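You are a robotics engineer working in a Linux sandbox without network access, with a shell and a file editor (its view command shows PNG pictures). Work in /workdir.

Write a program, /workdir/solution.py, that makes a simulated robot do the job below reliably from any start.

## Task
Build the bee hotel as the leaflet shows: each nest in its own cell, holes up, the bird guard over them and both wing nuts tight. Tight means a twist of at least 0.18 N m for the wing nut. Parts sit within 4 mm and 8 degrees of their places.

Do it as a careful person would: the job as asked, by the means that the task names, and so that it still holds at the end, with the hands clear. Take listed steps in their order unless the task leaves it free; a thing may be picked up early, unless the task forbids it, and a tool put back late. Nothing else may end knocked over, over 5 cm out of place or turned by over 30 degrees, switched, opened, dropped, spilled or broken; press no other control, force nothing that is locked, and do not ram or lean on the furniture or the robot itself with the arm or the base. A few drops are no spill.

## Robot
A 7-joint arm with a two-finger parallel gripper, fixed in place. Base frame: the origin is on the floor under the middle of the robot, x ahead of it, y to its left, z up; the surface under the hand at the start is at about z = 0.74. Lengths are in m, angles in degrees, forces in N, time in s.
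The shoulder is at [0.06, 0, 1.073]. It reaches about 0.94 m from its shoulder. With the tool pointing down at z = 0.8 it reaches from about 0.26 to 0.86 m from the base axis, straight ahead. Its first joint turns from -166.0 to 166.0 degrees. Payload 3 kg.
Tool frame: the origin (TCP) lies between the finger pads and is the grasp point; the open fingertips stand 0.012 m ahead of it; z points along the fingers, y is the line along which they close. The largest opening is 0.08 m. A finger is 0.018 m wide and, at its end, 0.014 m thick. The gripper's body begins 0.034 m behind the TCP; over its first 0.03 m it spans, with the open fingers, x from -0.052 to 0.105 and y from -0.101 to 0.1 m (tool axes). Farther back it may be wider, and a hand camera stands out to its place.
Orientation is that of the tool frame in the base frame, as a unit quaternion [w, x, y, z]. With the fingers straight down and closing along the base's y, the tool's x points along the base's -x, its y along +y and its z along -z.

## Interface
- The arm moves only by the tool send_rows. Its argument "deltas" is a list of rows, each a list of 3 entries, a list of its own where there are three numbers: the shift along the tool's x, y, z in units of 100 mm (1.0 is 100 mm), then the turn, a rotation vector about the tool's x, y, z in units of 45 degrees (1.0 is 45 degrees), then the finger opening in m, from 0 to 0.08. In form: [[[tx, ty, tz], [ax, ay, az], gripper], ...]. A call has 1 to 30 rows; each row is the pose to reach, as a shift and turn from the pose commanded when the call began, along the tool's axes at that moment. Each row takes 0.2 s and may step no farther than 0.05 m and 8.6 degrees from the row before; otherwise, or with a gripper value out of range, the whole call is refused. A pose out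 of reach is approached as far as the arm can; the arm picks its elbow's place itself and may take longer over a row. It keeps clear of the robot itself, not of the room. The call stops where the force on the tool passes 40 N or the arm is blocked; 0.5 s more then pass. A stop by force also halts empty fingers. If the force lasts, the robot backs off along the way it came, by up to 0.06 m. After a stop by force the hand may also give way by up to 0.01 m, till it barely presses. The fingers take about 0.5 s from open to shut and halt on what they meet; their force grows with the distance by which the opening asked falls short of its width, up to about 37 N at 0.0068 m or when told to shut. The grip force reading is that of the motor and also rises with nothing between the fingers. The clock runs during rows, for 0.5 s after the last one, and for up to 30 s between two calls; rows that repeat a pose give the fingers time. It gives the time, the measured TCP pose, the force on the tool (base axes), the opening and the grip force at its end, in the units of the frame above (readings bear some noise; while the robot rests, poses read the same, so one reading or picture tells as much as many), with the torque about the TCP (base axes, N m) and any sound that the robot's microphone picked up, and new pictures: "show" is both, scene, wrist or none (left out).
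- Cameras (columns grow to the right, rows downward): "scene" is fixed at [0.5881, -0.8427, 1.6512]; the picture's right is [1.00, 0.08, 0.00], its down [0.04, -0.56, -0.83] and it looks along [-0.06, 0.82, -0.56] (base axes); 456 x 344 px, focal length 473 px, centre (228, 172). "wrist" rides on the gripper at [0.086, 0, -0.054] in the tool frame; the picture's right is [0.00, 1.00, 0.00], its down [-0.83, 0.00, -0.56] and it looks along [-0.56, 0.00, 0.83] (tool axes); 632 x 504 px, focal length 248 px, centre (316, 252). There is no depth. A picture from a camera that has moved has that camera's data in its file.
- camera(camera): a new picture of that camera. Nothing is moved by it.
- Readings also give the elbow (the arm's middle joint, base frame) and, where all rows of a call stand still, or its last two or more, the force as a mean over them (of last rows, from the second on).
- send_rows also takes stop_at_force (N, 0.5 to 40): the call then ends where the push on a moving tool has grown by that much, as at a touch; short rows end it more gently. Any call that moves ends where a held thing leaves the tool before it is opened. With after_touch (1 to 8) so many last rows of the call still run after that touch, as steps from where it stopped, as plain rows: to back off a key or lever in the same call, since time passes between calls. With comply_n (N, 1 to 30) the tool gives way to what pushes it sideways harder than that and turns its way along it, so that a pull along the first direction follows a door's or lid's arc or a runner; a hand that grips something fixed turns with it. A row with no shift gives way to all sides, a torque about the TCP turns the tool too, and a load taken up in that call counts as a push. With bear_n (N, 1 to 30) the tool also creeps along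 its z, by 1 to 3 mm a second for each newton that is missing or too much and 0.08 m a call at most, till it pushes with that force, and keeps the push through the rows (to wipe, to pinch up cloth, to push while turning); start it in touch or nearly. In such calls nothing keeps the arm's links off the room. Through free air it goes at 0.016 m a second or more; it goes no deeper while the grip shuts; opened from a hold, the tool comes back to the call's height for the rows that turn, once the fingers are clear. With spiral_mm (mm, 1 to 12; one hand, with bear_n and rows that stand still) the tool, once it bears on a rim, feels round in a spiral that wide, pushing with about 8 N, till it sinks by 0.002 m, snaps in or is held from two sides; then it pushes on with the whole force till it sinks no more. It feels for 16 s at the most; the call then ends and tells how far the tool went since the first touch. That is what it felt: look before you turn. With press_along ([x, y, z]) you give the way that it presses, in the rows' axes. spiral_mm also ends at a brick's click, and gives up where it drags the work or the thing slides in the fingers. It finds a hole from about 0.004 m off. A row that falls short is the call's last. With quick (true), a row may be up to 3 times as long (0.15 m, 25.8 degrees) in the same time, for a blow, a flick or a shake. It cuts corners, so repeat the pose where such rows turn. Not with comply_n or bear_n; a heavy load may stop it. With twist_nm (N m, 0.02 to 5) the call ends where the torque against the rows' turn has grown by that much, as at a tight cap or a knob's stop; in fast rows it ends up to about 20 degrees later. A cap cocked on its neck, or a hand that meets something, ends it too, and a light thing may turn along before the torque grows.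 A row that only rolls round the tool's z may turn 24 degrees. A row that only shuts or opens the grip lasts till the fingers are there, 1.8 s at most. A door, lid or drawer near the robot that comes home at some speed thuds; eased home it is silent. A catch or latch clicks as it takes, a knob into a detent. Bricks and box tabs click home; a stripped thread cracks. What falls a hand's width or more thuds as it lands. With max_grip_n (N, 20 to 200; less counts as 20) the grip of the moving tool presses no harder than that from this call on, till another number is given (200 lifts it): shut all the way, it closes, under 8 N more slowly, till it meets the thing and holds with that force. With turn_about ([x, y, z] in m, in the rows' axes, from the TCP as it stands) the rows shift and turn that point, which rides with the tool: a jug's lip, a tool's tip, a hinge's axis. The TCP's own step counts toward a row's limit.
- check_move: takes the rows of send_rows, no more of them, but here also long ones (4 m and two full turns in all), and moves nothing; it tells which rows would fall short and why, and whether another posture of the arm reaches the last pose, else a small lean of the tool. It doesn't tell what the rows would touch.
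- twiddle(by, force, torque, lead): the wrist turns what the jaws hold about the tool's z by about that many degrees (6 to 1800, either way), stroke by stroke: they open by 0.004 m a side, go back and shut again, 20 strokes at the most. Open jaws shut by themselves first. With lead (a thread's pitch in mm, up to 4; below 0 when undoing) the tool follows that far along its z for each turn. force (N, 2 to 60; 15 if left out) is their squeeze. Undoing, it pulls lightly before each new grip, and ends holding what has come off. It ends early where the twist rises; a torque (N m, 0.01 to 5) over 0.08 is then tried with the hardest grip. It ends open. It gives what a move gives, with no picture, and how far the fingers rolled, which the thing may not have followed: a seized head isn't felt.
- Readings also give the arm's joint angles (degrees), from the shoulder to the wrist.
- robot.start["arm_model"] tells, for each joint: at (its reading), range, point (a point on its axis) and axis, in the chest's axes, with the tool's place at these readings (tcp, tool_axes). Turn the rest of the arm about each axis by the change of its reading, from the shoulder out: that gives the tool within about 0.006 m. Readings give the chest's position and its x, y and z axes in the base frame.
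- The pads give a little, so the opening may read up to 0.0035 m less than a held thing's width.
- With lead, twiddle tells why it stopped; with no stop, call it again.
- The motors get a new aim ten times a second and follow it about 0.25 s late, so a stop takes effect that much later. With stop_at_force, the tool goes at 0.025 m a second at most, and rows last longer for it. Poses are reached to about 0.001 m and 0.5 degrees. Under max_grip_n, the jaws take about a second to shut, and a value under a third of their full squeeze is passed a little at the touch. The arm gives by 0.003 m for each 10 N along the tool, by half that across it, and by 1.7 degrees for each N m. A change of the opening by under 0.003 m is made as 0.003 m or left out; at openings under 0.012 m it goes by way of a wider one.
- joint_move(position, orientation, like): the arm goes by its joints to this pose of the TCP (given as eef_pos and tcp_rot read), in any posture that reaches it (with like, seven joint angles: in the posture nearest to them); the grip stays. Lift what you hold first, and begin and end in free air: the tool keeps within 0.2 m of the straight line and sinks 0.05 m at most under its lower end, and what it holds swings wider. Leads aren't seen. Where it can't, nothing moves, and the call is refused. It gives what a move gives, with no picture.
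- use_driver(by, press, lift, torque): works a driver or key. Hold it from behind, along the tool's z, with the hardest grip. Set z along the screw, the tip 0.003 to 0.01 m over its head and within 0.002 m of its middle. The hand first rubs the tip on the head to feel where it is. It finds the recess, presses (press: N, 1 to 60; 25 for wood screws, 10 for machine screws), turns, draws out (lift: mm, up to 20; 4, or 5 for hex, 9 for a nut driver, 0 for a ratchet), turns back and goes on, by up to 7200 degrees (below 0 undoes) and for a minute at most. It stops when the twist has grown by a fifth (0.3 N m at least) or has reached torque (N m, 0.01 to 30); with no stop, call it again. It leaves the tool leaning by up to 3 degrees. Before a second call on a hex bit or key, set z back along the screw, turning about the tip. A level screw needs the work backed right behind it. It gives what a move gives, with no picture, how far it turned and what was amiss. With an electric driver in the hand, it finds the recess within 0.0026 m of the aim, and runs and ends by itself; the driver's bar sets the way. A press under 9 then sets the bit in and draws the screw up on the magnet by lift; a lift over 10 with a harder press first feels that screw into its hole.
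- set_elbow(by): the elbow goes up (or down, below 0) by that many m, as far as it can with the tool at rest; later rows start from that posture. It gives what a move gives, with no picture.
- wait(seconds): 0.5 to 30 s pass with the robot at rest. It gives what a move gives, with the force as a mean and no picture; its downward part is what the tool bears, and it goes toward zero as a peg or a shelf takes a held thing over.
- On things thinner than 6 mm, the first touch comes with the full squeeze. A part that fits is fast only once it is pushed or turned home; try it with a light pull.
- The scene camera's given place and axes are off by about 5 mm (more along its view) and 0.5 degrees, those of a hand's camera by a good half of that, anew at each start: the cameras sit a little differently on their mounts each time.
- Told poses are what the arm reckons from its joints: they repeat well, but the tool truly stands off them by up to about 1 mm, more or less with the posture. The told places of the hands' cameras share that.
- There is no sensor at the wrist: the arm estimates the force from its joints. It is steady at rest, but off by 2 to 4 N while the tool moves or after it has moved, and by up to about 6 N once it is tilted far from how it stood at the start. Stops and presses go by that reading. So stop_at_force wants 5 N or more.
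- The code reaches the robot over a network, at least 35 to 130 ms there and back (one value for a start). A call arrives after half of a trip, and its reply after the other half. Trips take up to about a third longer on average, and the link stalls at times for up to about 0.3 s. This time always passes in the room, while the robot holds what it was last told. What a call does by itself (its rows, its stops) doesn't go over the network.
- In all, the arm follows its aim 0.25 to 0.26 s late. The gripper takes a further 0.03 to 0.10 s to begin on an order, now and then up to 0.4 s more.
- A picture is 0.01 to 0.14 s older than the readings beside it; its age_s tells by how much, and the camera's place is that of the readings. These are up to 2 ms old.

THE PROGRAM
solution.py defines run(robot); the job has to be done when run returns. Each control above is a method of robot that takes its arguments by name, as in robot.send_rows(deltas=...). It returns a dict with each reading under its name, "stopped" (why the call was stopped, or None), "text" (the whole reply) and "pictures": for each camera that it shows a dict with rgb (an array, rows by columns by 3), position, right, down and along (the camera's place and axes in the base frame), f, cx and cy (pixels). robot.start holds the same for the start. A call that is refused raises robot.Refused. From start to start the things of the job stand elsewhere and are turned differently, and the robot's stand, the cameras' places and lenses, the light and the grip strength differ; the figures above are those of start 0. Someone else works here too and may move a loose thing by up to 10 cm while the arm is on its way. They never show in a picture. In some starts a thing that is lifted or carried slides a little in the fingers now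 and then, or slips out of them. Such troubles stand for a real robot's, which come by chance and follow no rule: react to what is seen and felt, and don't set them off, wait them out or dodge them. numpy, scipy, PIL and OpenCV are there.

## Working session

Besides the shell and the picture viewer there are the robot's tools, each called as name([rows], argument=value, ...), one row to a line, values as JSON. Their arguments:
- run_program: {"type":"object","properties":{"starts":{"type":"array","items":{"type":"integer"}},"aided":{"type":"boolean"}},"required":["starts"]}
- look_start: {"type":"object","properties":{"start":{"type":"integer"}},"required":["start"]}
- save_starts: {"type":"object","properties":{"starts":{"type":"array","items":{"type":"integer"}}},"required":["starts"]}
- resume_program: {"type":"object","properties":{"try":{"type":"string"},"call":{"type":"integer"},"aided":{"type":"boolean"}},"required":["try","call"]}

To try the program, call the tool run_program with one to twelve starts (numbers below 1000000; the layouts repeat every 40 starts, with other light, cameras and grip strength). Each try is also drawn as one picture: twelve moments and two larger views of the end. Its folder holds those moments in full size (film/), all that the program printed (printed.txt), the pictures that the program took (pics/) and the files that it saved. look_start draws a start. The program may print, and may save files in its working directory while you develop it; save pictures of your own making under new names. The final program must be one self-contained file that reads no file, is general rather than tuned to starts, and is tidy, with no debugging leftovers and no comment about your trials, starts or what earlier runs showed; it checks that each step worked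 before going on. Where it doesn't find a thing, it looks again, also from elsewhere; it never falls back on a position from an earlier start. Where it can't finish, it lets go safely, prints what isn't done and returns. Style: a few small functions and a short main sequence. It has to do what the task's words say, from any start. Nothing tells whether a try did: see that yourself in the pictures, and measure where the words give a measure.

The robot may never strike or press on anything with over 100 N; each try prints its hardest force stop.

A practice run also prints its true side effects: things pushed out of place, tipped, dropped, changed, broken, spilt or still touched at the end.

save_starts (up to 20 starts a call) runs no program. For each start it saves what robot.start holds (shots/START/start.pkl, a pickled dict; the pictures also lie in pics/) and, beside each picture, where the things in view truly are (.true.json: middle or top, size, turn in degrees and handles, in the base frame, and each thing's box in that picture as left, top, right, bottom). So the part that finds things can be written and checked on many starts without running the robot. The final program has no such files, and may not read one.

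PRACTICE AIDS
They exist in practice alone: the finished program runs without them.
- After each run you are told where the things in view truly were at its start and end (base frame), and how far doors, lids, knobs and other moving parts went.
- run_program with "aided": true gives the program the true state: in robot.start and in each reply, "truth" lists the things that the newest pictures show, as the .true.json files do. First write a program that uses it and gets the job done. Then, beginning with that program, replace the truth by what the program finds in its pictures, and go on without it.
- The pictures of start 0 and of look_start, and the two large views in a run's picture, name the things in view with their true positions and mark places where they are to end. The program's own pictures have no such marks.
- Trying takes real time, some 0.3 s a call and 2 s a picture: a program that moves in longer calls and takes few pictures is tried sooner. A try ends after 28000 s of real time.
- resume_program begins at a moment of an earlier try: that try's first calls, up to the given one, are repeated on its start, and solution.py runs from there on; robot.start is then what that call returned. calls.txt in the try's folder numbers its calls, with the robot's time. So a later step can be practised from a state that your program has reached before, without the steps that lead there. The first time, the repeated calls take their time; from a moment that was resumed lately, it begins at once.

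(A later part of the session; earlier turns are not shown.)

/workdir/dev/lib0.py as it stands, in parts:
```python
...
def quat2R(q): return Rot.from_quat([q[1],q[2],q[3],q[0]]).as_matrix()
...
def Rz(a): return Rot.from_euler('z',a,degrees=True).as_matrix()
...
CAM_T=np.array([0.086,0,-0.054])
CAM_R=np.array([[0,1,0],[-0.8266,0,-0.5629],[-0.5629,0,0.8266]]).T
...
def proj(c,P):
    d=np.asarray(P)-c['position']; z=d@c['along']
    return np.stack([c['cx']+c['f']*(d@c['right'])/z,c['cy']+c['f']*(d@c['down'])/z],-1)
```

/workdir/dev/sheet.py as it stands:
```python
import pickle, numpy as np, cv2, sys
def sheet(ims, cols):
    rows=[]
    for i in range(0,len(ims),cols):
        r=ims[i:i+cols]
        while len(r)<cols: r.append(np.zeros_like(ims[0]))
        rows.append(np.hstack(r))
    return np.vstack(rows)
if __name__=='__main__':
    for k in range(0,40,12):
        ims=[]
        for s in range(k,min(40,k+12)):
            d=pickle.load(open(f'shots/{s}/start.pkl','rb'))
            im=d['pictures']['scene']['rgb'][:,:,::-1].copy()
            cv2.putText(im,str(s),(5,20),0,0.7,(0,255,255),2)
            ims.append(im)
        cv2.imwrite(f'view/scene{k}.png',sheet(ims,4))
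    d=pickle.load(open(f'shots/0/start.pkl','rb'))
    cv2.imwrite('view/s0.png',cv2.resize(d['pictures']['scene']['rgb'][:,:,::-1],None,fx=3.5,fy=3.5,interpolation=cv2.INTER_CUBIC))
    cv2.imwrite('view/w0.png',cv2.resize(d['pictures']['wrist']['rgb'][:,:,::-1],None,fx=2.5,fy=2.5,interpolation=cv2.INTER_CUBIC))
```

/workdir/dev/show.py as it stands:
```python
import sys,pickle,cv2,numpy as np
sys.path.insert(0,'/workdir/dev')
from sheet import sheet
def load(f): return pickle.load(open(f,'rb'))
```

run_program(starts=[0], aided=true)

```text
start 0: the program ran to its end; ended at 113 s after 92 calls; force stops 0; side effects: none; picture: runs/005_start0/film.png
truly, at the start (base frame, m): bee hotel case middle [0.423, 0.431, 0.814], turned -78.0 degrees; long divider middle [0.577, 0.189, 0.79], turned -35.0 degrees; short divider middle [0.519, 0.154, 0.79], turned -35.0 degrees; spacer middle [0.723, 0.294, 0.759], turned -92.0 degrees; short divider middle [0.486, 0.106, 0.79], turned -35.0 degrees; spacer middle [0.586, 0.306, 0.759], turned 119.0 degrees; pale nest block middle [0.155, 0.542, 0.785], turned 5.0 degrees; reed bundle middle [-0.007, 0.553, 0.785], turned -10.0 degrees; red nest block middle [0.082, 0.587, 0.785], turned -126.0 degrees; grey nest block middle [0.193, 0.63, 0.785], turned -100.0 degrees; brown nest block middle [0.319, 0.679, 0.785], turned 106.0 degrees; reed bundle middle [0.064, 0.754, 0.785], turned -168.0 degrees; nest log middle [0.255, 0.311, 0.785], turned 97.0 degrees; bird guard middle [0.804, 0.307, 0.748], turned -73.0 degrees; wing nut middle [0.647, 0.065, 0.772], turned -35.0 degrees; wing nut middle [0.614, 0.018, 0.772], turned -35.0 degrees
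truly, at the end (base frame, m): bee hotel case middle [0.423, 0.431, 0.814], turned -78.0 degrees; long divider middle [0.577, 0.189, 0.79], turned -35.0 degrees; short divider middle [0.519, 0.154, 0.79], turned -35.0 degrees; spacer middle [0.723, 0.294, 0.759], turned -92.0 degrees; short divider middle [0.486, 0.106, 0.79], turned -35.0 degrees; spacer middle [0.586, 0.306, 0.759], turned 119.0 degrees; pale nest block middle [0.155, 0.542, 0.785], turned 5.0 degrees; reed bundle middle [-0.007, 0.553, 0.785], turned -10.0 degrees; red nest block middle [0.082, 0.587, 0.785], turned -126.0 degrees; grey nest block middle [0.193, 0.63, 0.785], turned -100.0 degrees; brown nest block middle [0.319, 0.679, 0.785], turned 106.0 degrees; reed bundle middle [0.064, 0.754, 0.785], turned -168.0 degrees; nest log middle [0.255, 0.311, 0.785], turned 97.0 degrees; bird guard middle [0.804, 0.307, 0.748], turned -73.0 degrees; wing nut middle [0.647, 0.065, 0.772], turned -35.0 degrees; wing nut middle [0.614, 0.018, 0.772], turned -35.0 degrees
89.7, 104.6, -75.7, 94.2, -23.2] [0.3, -1.2, 1.4] [-0.07, 0.12, -0.15] False
reed [-0.007  0.605  0.89 ] [-0.0011  0.0001 -0.0005] [36.5, 73.0, 81.7, 99.9, -67.5, 86.7, 42.4] [0.7, -1.3, 2.0] [0.02, 0.23, -0.16] False
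log [0.255 0.363 0.89 ] [-0.0004 -0.0005 -0.0003] [-26.5, 76.3, 92.7, 141.0, -75.3, 90.1, 23.6] [1.0, -0.2, 0.4] [-0.06, 0.02, -0.15] False
rack0 [0.585 0.18  0.93 ] [-0.0003 -0.0002 -0.0003] [-41.7, 72.8, 89.2, 105.2, -71.3, 104.9, 8.0] [0.2, -0.7, 1.2] [-0.07, 0.08, -0.08] False
rack1 [0.526 0.096 0.956] [0.0002 0.0003 0.0001] [-83.6, 81.8, 97.6, 140.8, -79.8, 73.5, 2.5] [1.5, -1.0, 1.5] [0.01, 0.31, -0.13] False
rack2 [0.5   0.165 0.93 ] [ 0.0005 -0.0002  0.0006] [-65.1, 69.5, 96.7, 142.1, -90.5, 85.7, -66.1] [-0.1, -0.6, 0.9] [-0.17, -0.07, -0.06] False
rack3 [0.6   0.095 0.93 ] [-0.0338  0.0243  0.0304] [-73.5, 98.5, 100.1, 129.2, -80.7, 85.5, -208.9] [-0.6, -0.2, 1.3] [-0.14, -0.13, -0.12] True
nut0 [0.579 0.077 0.822] [-0.0009 -0.0007 -0.0003] [-65.9, 67.6, 76.3, 133.0, -103.0, 69.4, -74.3] [0.3, -1.8, 1.8] [-0.08, 0.06, 0.04] False
nut1 [0.611 0.056 0.855] [ 0.0003 -0.0007  0.0003] [-65.8, 76.7, 81.9, 114.9, -71.1, 78.7, -100.0] [0.9, -0.8, 0.8] [0.09, 0.15, -0.12] False
nut2 [0.639 0.055 0.856] [-0.0001 -0.0001  0.0002] [-68.9, 67.2, 74.6, 121.1, -74.6, 51.1, -10.1] [-0.1, -0.9, 1.7] [-0.09, -0.08, -0.04] False
guard0 [0.846 0.32  0.859] [-0.0473 -0.0584  0.1019] [6.6, 75.1, 59.8, 24.1, -54.9, 96.2, 1.4] [0.5, -0.6, -0.1] [0.0, 0.05, -0.16] True
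guard1 [0.787 0.302 0.884] [-0.0002  0.0005 -0.0005] [-15.1, 67.7, 60.0, 74.3, -67.4, 56.9, 34.6] [0.4, -1.4, 1.8] [0.04, 0.07, -0.14] False
guard2 [0.797 0.33  0.865] [-0.001  -0.0007 -0.0004] [9.6, 80.2, 53.7, 30.2, -53.2, 81.4, -73.1] [0.8, -1.7, -0.1] [0.15, -0.03, -0.17] False
spacer0 [0.571 0.355 0.895] [-0.      0.0004  0.0009] [-7.8, 42.8, 54.5, 102.8, -52.5, 68.3, -38.1] [0.7, -1.3, 1.6] [0.01, -0.01, 0.06] False
fing50 [ 0.583 -0.105  0.968] [ 0.0001 -0.0003 -0.0002] [-68.0, 9.9, 57.3, 128.1, -11.4, 47.2, -20.0] [0.2, -0.8, 0.7] [0.05, -0.06, -0.04] False
fing20 [ 0.583 -0.105  0.968] [ 0.0001 -0.0001 -0.0002] [-68.0, 9.9, 57.3, 128.1, -11.4, 47.2, -20.5] [0.6, -0.5, 1.7] [-0.01, -0.01, -0.03] False
fing6 [ 0.583 -0.105  0.968] [ 0.0004 -0.0001  0.0008] [-68.1, 9.7, 57.4, 128.1, -11.2, 47.3, -20.6] [0.6, -0.7, 0.9] [0.02, 0.05, -0.09] False
fing0 [ 0.583 -0.105  0.968] [-0.001  -0.0001 -0.0003] [-68.3, 9.3, 57.5, 128.8, -10.7, 46.4, -20.5] [0.5, -1.6, 1.1] [0.08, -0.04, -0.1] False
```

```bash
cd /workdir; head -12 runs/005_start0/printed.txt | cut -c1-170; cat >> dev/show.py <<'EOF'
def view(run,names,out='view/a.png',cols=2,crop=(0,470,0,632),fx=1.4):
    ims=[]
    for n in names:
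        d=load(f'{run}/{n}.pkl'); im=d['c']['rgb'][crop[0]:crop[1],crop[2]:crop[3],::-1]
        im=cv2.resize(im,None,fx=fx,fy=fx,interpolation=cv2.INTER_CUBIC); cv2.putText(im,n,(5,20),0,0.6,(0,255,255),2); ims.append(im)
    cv2.imwrite(out,sheet(ims,cols))
EOF
python3 - <<'EOF'
import sys; sys.path.insert(0,'dev')
from show import *
view('runs/005_start0',['case0','case1','case2','case4'],crop=(20,370,110,520),fx=2.1)
EOF
```

```text
case0 [0.483 0.444 0.93 ] [-0.0009 -0.0001 -0.0004] [51.8, 30.1, -9.8, 95.5, 15.4, 73.0, 23.8] [1.0, 0.5, 0.7] [-0.21, 0.15, 0.06] False
case1 [0.397 0.425 0.989] [-0.0009 -0.0003 -0.0005] [64.3, 1.8, -11.5, 131.7, -9.2, 39.1, 47.2] [0.1, -1.8, 1.3] [0.1, -0.01, -0.01] False
case2 [0.41  0.491 0.93 ] [-0.0001 -0.      0.0003] [61.4, 26.7, -3.5, 101.1, -13.2, 67.6, -37.2] [1.0, -1.5, 0.9] [0.02, 0.04, -0.14] False
case3 [0.429 0.405 0.989] [ 0.0002 -0.0001 -0.0009] [47.8, 3.4, -1.8, 129.1, 12.4, 42.4, -64.5] [0.0, 0.0, 0.3] [-0.06, 0.08, -0.09] False
case4 [0.363 0.418 0.93 ] [ 0.0006 -0.0002 -0.0002] [50.1, 3.7, 4.1, 141.4, -34.9, 24.0, -107.2] [-0.4, -1.5, 2.2] [-0.06, 0.11, -0.01] False
case5 [0.435 0.433 0.991] [-0.0001 -0.0001  0.0007] [42.7, 11.2, 6.0, 115.5, 1.8, 57.4, -144.5] [-0.4, -1.3, -0.2] [-0.17, -0.12, -0.15] False
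case6 [0.454 0.378 0.93 ] [-0.0032  0.0026  0.0291] [-37.9, 98.7, 100.7, 123.7, -81.0, 87.2, -208.7] [-0.2, 0.5, 2.1] [0.05, -0.04, -0.1] True
case7 [0.41  0.454 0.989] [-0.0003  0.0007 -0.0002] [-13.5, 72.8, 97.0, 109.5, -75.8, 100.1, -203.2] [0.4, -1.1, 0.3] [0.03, -0.06, -0.08] False
case8 [0.466 0.474 1.07 ] [-0.0536 -0.019  -0.0765] [-10.5, 88.5, 106.0, 108.2, -86.5, 113.2, -208.5] [1.0, -0.1, 0.6] [-0.1, 0.26, 0.0] True
nest0 [0.181 0.633 0.94 ] [ 0.2319 -0.1782  0.0536] [-10.5, 88.5, 106.0, 108.1, -86.5, 113.3, -208.5] [1.0, -0.1, 0.7] [-0.1, 0.25, 0.0] True
nest1 [0.114 0.601 0.949] [-0.001  -0.0006  0.0004] [23.2, 71.2, 89.7, 104.6, -75.7, 94.2, -23.2] [0.3, -1.2, 1.4] [-0.07, 0.12, -0.15] False
reed [-0.007  0.605  0.89 ] [-0.0011  0.0001 -0.0005] [36.5, 73.0, 81.7, 99.9, -67.5, 86.7, 42.4] [0.7, -1.3, 2.0] [0.02, 0.23, -0.16] False
```

View /workdir/view/a.png

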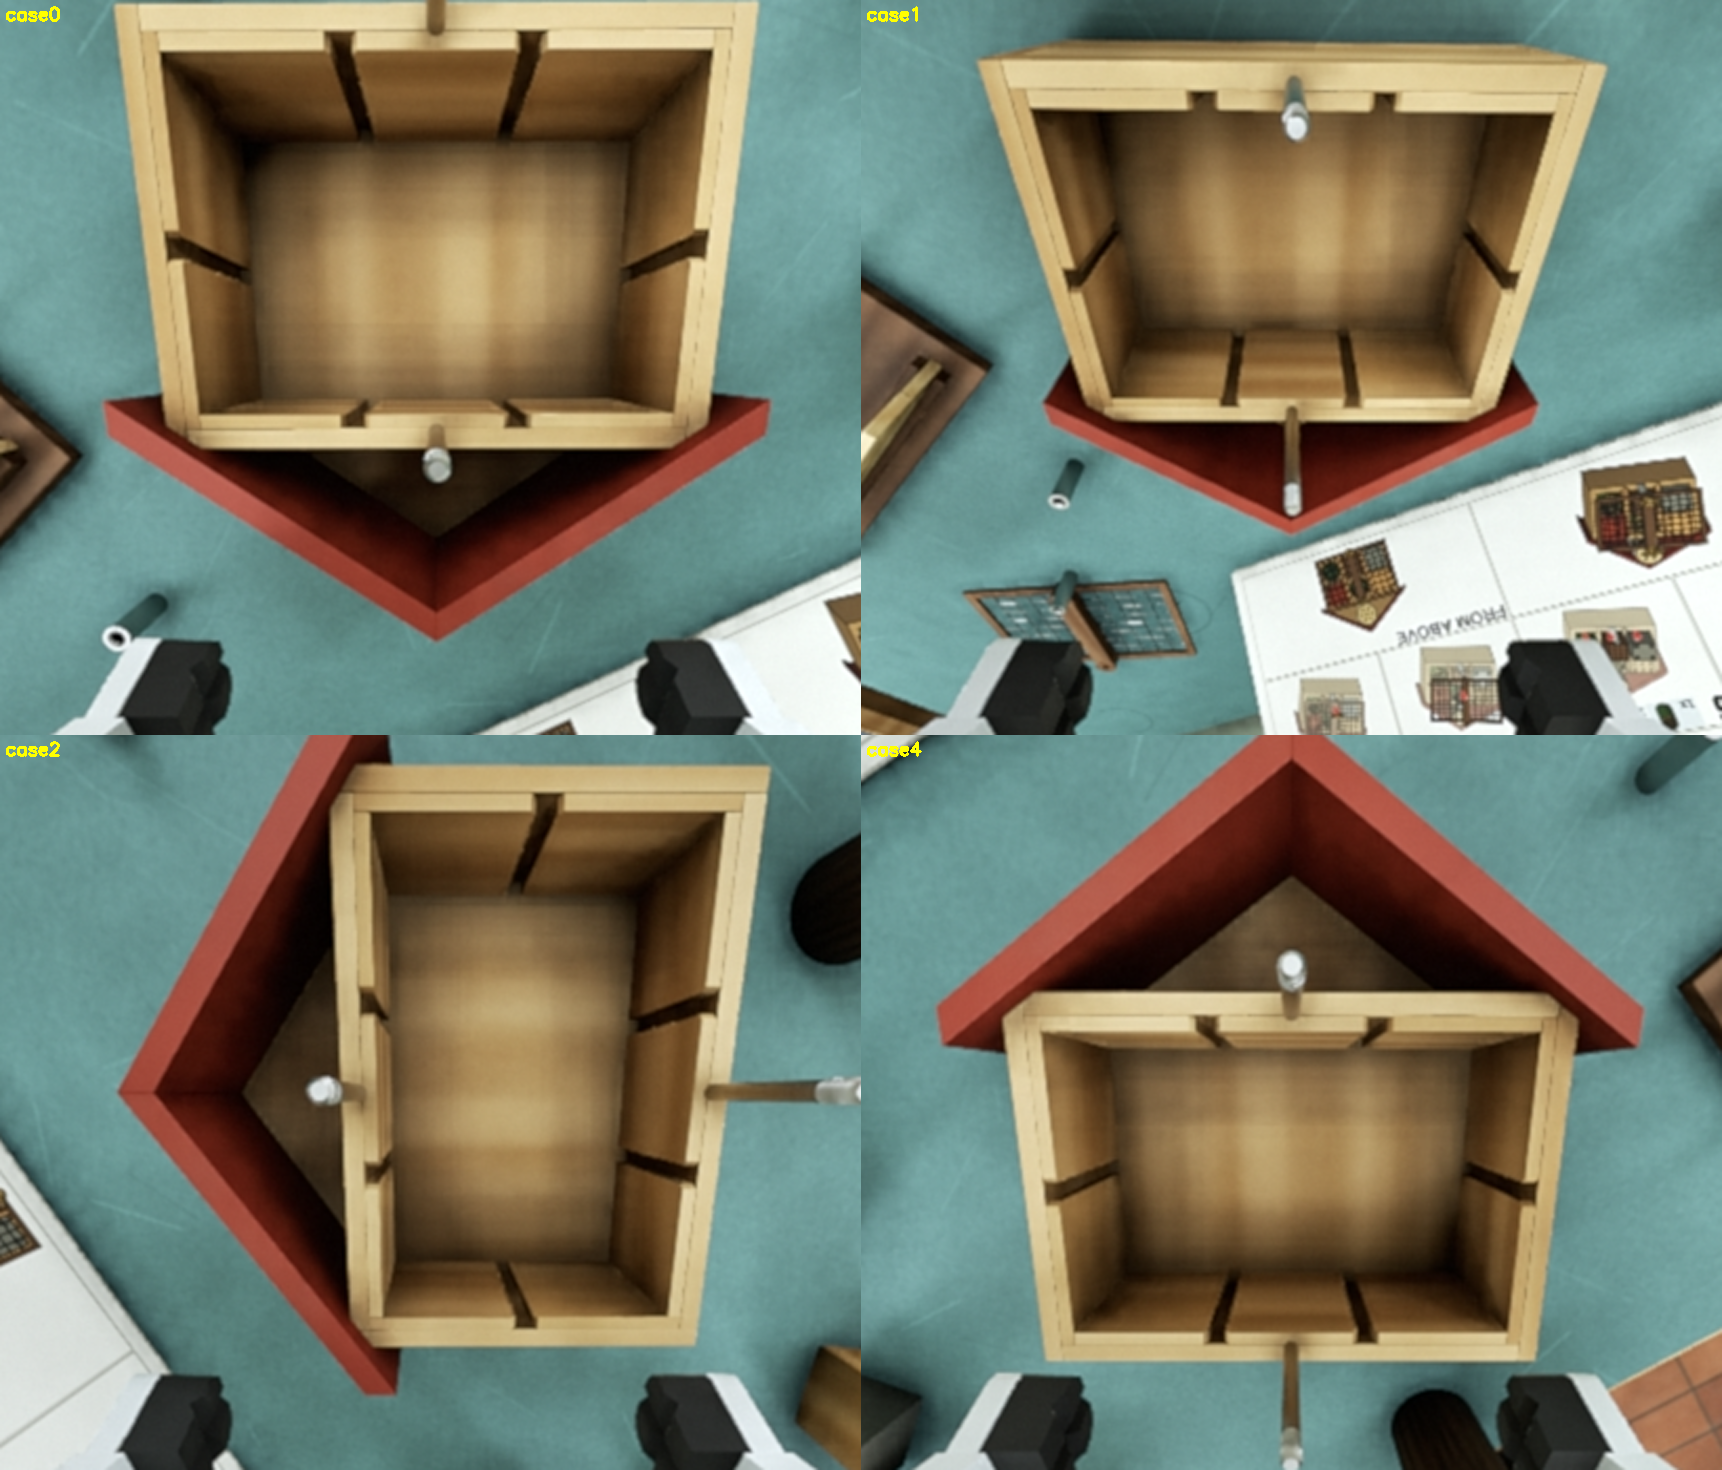

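```bash
cd /workdir; python3 - <<'EOF'
import sys; sys.path.insert(0,'dev')
from show import *
view('runs/005_start0',['rack0','rack1','nut0','nut2','guard1','guard2'],crop=(50,350,110,520),fx=2.0)
view('runs/005_start0',['nest1','reed','fing20','fing0'],out='view/b.png',crop=(0,504,0,632),fx=1.2)
EOF
```

```text
(no output)
```

View /workdir/view/a.png

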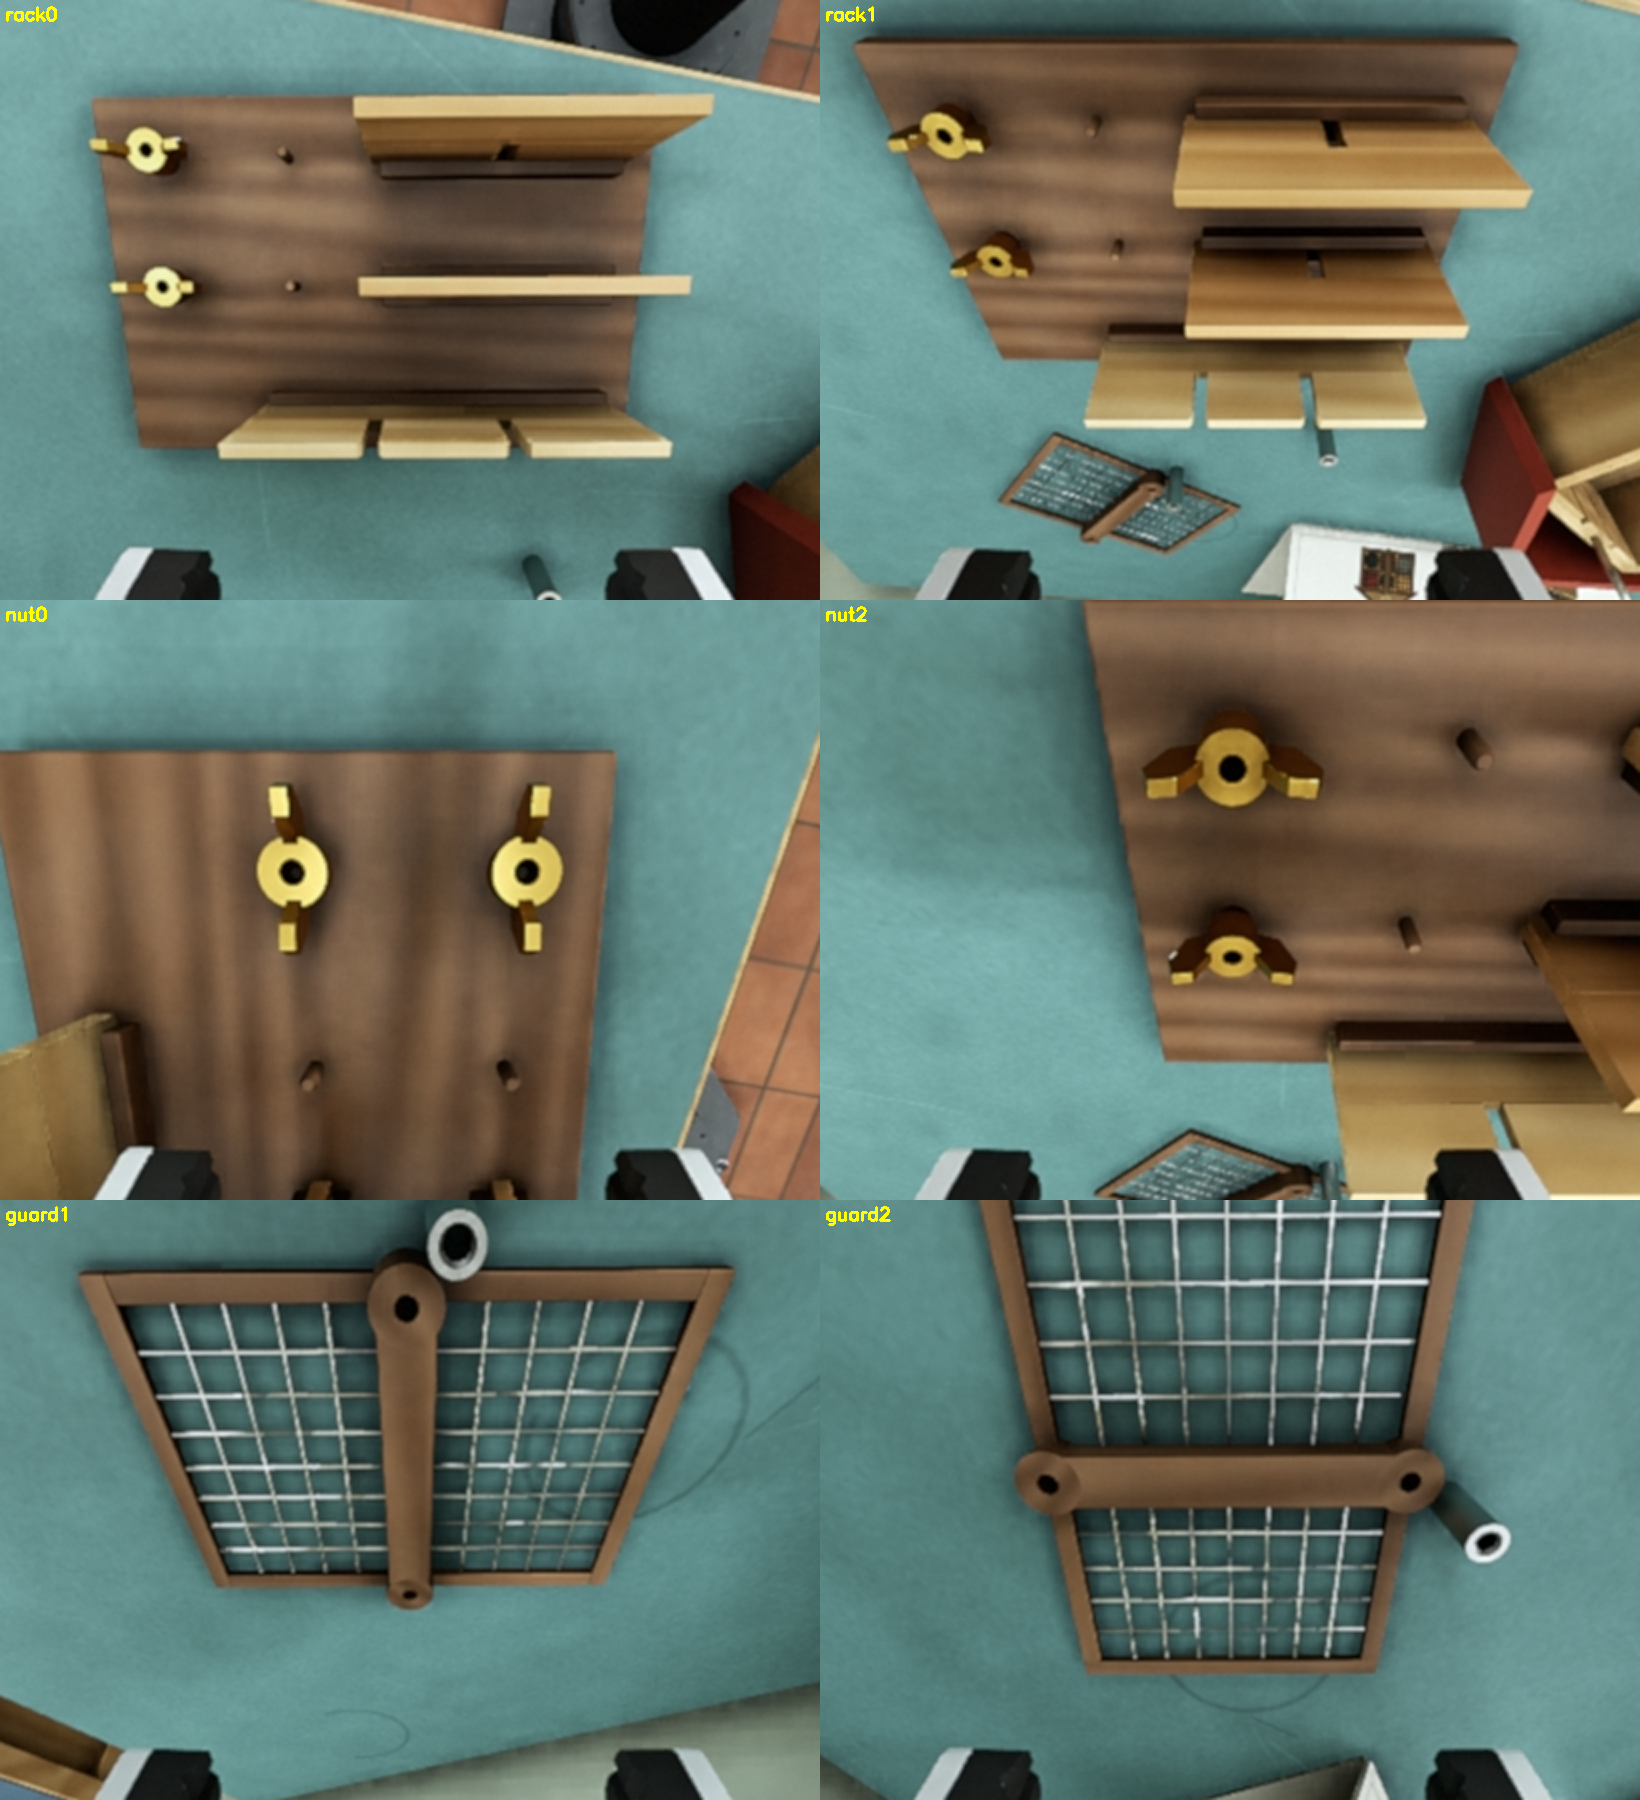

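View /workdir/view/b.png

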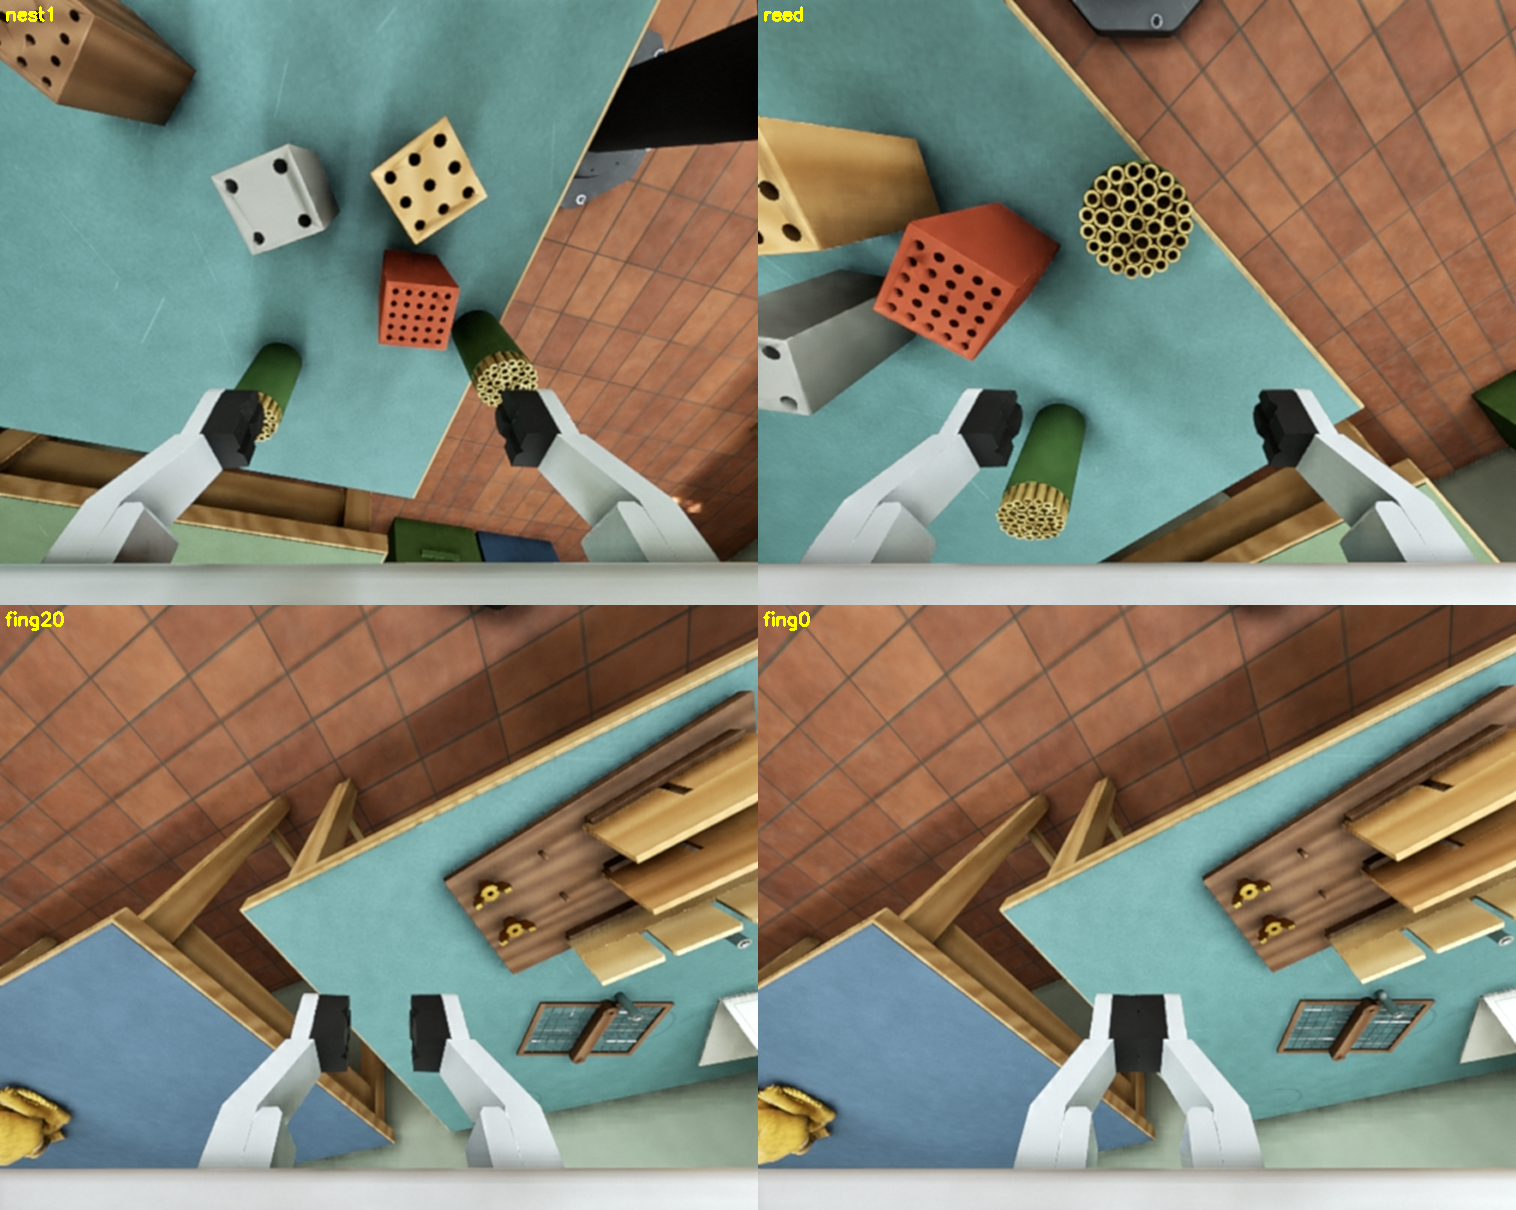

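```bash
cd /workdir; cat > dev/ba.py <<'EOF'
import sys; sys.path.insert(0,'/workdir/dev')
from lib0 import *; from show import load
from scipy.optimize import least_squares
run='runs/005_start0'
V={n:load(f'{run}/{n}.pkl') for n in ['case0','case1','case2','case4']}
def px(n,x,y):
    ox,oy={'case0':(0,0),'case1':(861,0),'case2':(0,735),'case4':(861,735)}[n]
    return ((x-ox+.5)/2.1+110,(y-oy+.5)/2.1+20)
obs={'fl':[('case0',757,3),('case1',1606,65),('case2',696,1345),('case4',1044,1360)],
'fr':[('case0',116,4),('case1',979,59),('case2',770,766),('case4',1536,1360)],
'ifl':[('case0',711,50),('case1',1554,114),('case2',669,1316),('case4',1076,1332)],
'ifr':[('case0',160,52),('case1',1033,111),('case2',725,813),('case4',1507,1332)],
'ibl':[('case0',673,413),('case1',1470,399),('case2',384,1317),('case4',1042,1033)],
'ibr':[('case0',200,414),('case1',1115,398),('case2',371,812),('case4',1541,1033)],
'apex':[('case0',437,641),('case1',1292,533),('case2',119,1091)],
'iapex':[('case0',437,610),('case1',1292,519),('case2',156,1092),('case4',1292,759)],
'fapex':[('case0',437,538),('case2',243,1093),('case4',1292,875)],
'el':[('case0',769,433),('case1',1536,419),('case2',365,1394),('case4',941,1044)],
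'el2':[('case0',770,401),('case1',1538,404),('case2',397,1394),('case4',938,1007)],
'sb':[('case0',438,465),('case1',1292,508),('case2',320,1090),('case4',1292,964)],
'sbf':[('case0',436,433),('case1',1292,412),('case2',357,1091),('case4',1291,1008)],
'sf':[('case1',1297,127)],
}
obs['el'][3]=('case4',938,1007); obs['el2'][3]=('case4',941,1044)
del obs['sf']
def cam(c,x):
    M=np.stack([c['right'],c['down'],c['along']],1)
    M2=M@Rot.from_rotvec(x[3:6]).as_matrix()
    return dict(c,position=c['position']+M@x[:3],right=M2[:,0],down=M2[:,1],along=M2[:,2])
names=list(obs)
def res(x):
    r=[]
    for i,k in enumerate(names):
        for n,a,b in obs[k]: r+=list(proj(cam(V[n]['c'],x),x[6+3*i:9+3*i])-px(n,a,b))
    return np.array(r+list(x[:3]/0.01)+list(x[3:6]/0.02))
x=least_squares(res,np.r_[np.zeros(6),np.tile([.42,.43,.82],len(names))]).x
print(x[:3]*1000,np.degrees(x[3:6]),np.std(res(x)))
P=x[6:].reshape(-1,3); o=P[2:6].mean(0); u=P[3]-P[2]+P[5]-P[4]; yaw=np.degrees(np.arctan2(u[1],u[0])); print(o,yaw)
for k,p in zip(names,P): print(k,np.round(Rz(yaw).T@(p-[o[0],o[1],0.74])*1000,1))
for n,v in V.items():
    c=v['c']; print(v['R'].T@(c['position']-v['p']), np.round(v['R'].T@c['along'],4),c['age_s'])
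EOF
python3 dev/ba.py
```

```text
[-0.48778879  1.63314301  4.97057591] [ 0.56589966  0.21291743 -0.49072567] 0.3726022097193693
[0.38866679 0.42306887 0.82211104] -77.39870305419693
fl [-95.  -65.9  80.8]
fr [ 95.  -66.5  81. ]
ifl [-82.5 -53.9  81.3]
ifr [ 82.5 -53.9  82. ]
ibl [-82.1  53.9  82.2]
ibr [82.1 53.9 82.9]
apex [  0.2 136.8  91.4]
iapex [1.000e-01 1.245e+02 9.220e+01]
fapex [  0.  107.4  61.1]
el [-112.2   60.8   87.5]
el2 [-108.3   49.2   93.2]
sb [ -0.   60.3 146.1]
sbf [ 0.2 61.2 82.6]
[ 0.0857566  -0.00111505 -0.05323168] [-5.619e-01  1.000e-04  8.272e-01] 0.112
[ 0.08604321 -0.0008503  -0.05278545] [-5.633e-01 -3.000e-04  8.263e-01] 0.11
[ 0.08645268 -0.00038877 -0.05256352] [-5.627e-01 -1.000e-04  8.267e-01] 0.105
[ 0.08574501  0.00054497 -0.05279466] [-5.616e-01  6.000e-04  8.275e-01] 0.101
```

```bash
cd /workdir; cat > /tmp/a.py <<'EOF'
import sys; sys.path.insert(0,'dev')
from lib0 import *; from show import load
import glob
for s in range(0,40,4):
    d=pickle.load(open(f'shots/{s}/start.pkl','rb')); c=d['pictures']['wrist']; R=quat2R(d['tcp_rot'])
    m=d['arm_model']
    print(s,np.round(R.T@(c['position']-d['eef_pos'])*1000,1),np.round(R.T@c['along'],4),np.round((np.array(m['tcp'])+d['chest position']-d['eef_pos'])*1000,1))
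for f in sorted(glob.glob('runs/005_start0/*.pkl')):
    v=load(f); c=v['c']; print(f[16:],np.round(v['p'],2),np.round((c['position']-v['p']-v['R']@CAM_T)*1000,1),np.round(Rot.from_matrix(CAM_R.T@v['R'].T@np.stack([c['right'],c['down'],c['along']],1)).as_rotvec(degrees=True),2))
EOF
python3 /tmp/a.py
```

```text
0 [ 85.9  -0.8 -53. ] [-5.629e-01 -4.000e-04  8.266e-01] [-0.2 -0.2 -0.1]
4 [ 86.   -1.  -52.8] [-5.630e-01 -1.000e-04  8.265e-01] [ 0.  -0.1  0.1]
8 [ 85.4   0.3 -52.6] [-0.5629 -0.0013  0.8265] [-0.1  0.  -0.1]
12 [ 87.4   0.1 -52.4] [-0.5632 -0.0009  0.8264] [0.  0.2 0. ]
16 [ 85.3   0.8 -52.7] [-0.5626  0.0009  0.8268] [0.2 0.2 0.2]
20 [ 85.8   0.5 -53.3] [-0.5613 -0.001   0.8276] [ 0.3 -0.3  0.1]
24 [ 87.1  -0.7 -52.9] [-5.624e-01  1.000e-04  8.268e-01] [ 0.  -0.4  0.1]
28 [ 85.7  -0.9 -52.1] [-5.626e-01  6.000e-04  8.267e-01] [ 0.3  0.1 -0.1]
32 [ 86.2   1.2 -52.5] [-5.618e-01  6.000e-04  8.273e-01] [0.1 0.1 0. ]
36 [ 85.4   0.9 -52.4] [-0.5617  0.002   0.8274] [-0.  -0.1 -0.1]
case0.pkl [0.48 0.44 0.93] [ 0.2 -1.1 -0.8] [ 0.07  0.01 -0.03]
case1.pkl [0.4  0.43 0.99] [ 0.3 -0.8 -1.2] [-0.03 -0.01 -0.07]
case2.pkl [0.41 0.49 0.93] [ 0.6 -0.8 -1.2] [ 0.01 -0.   -0.01]
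case3.pkl [0.43 0.4  0.99] [ 0.5 -1.  -1.2] [ 0.14 -0.06 -0.11]
case4.pkl [0.36 0.42 0.93] [ 0.3 -0.5 -1.2] [ 0.09  0.04 -0.03]
case5.pkl [0.43 0.43 0.99] [ 0.6 -0.4 -1.4] [0.01 0.08 0.07]
case6.pkl [0.45 0.38 0.96] [ 0.6 -0.6 -1.1] [ 0.05 -0.01  0.05]
case7.pkl [0.41 0.45 0.99] [ 0.5 -0.6 -1.3] [ 0.07 -0.05  0.07]
case8.pkl [0.41 0.46 0.99] [ 0.4 -0.6 -1.5] [-0.05  0.04  0.01]
fing0.pkl [ 0.58 -0.11  0.97] [ 0.3 -0.8 -1.1] [-0.01 -0.09 -0.03]
fing20.pkl [ 0.58 -0.11  0.97] [ 0.3 -1.  -1.3] [ 0.03 -0.03 -0.04]
fing50.pkl [ 0.58 -0.11  0.97] [ 0.4 -1.1 -1.1] [ 0.02 -0.01 -0.07]
fing6.pkl [ 0.58 -0.11  0.97] [ 0.  -0.9 -1.2] [ 0.05 -0.03 -0.05]
guard0.pkl [0.8  0.26 0.96] [ 0.3 -0.8 -1.4] [ 0.   -0.07 -0.05]
guard1.pkl [0.79 0.3  0.88] [ 0.1 -0.6 -1.1] [ 0.03 -0.05 -0.06]
guard2.pkl [0.8  0.33 0.86] [ 0.2 -1.  -1.3] [ 0.13 -0.09  0.03]
log.pkl [0.25 0.36 0.89] [ 0.7 -0.8 -0.9] [ 0.16 -0.01 -0.09]
nest0.pkl [0.41 0.46 0.99] [ 0.4 -0.5 -1.5] [-0.02 -0.01 -0.02]
nest1.pkl [0.11 0.6  0.95] [ 0.7 -0.7 -1.2] [0.13 0.05 0.04]
nut0.pkl [0.58 0.08 0.82] [ 0.7 -0.8 -1. ] [ 0.15 -0.03  0.03]
nut1.pkl [0.61 0.05 0.86] [ 1.  -0.7 -1.1] [ 0.05  0.07 -0.01]
nut2.pkl [0.64 0.06 0.86] [ 0.3 -1.1 -1.1] [-0.06 -0.04 -0.03]
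rack0.pkl [0.58 0.18 0.93] [ 0.1 -0.7 -1. ] [ 0.06 -0.15  0.02]
rack1.pkl [0.53 0.1  0.96] [ 0.4 -1.1 -1.1] [ 0.09 -0.01 -0.04]
rack2.pkl [0.5  0.17 0.93] [ 0.7 -0.9 -0.9] [0.12 0.04 0.07]
rack3.pkl [0.57 0.12 0.96] [ 0.1 -0.6 -1.1] [ 0.05 -0.02  0.04]
reed.pkl [-0.01  0.61  0.89] [ 0.5 -1.1 -1.1] [-0.03 -0.06 -0.05]
spacer0.pkl [0.57 0.36 0.9 ] [ 0.2 -1.2 -1.1] [ 0.06 -0.08 -0.07]
```

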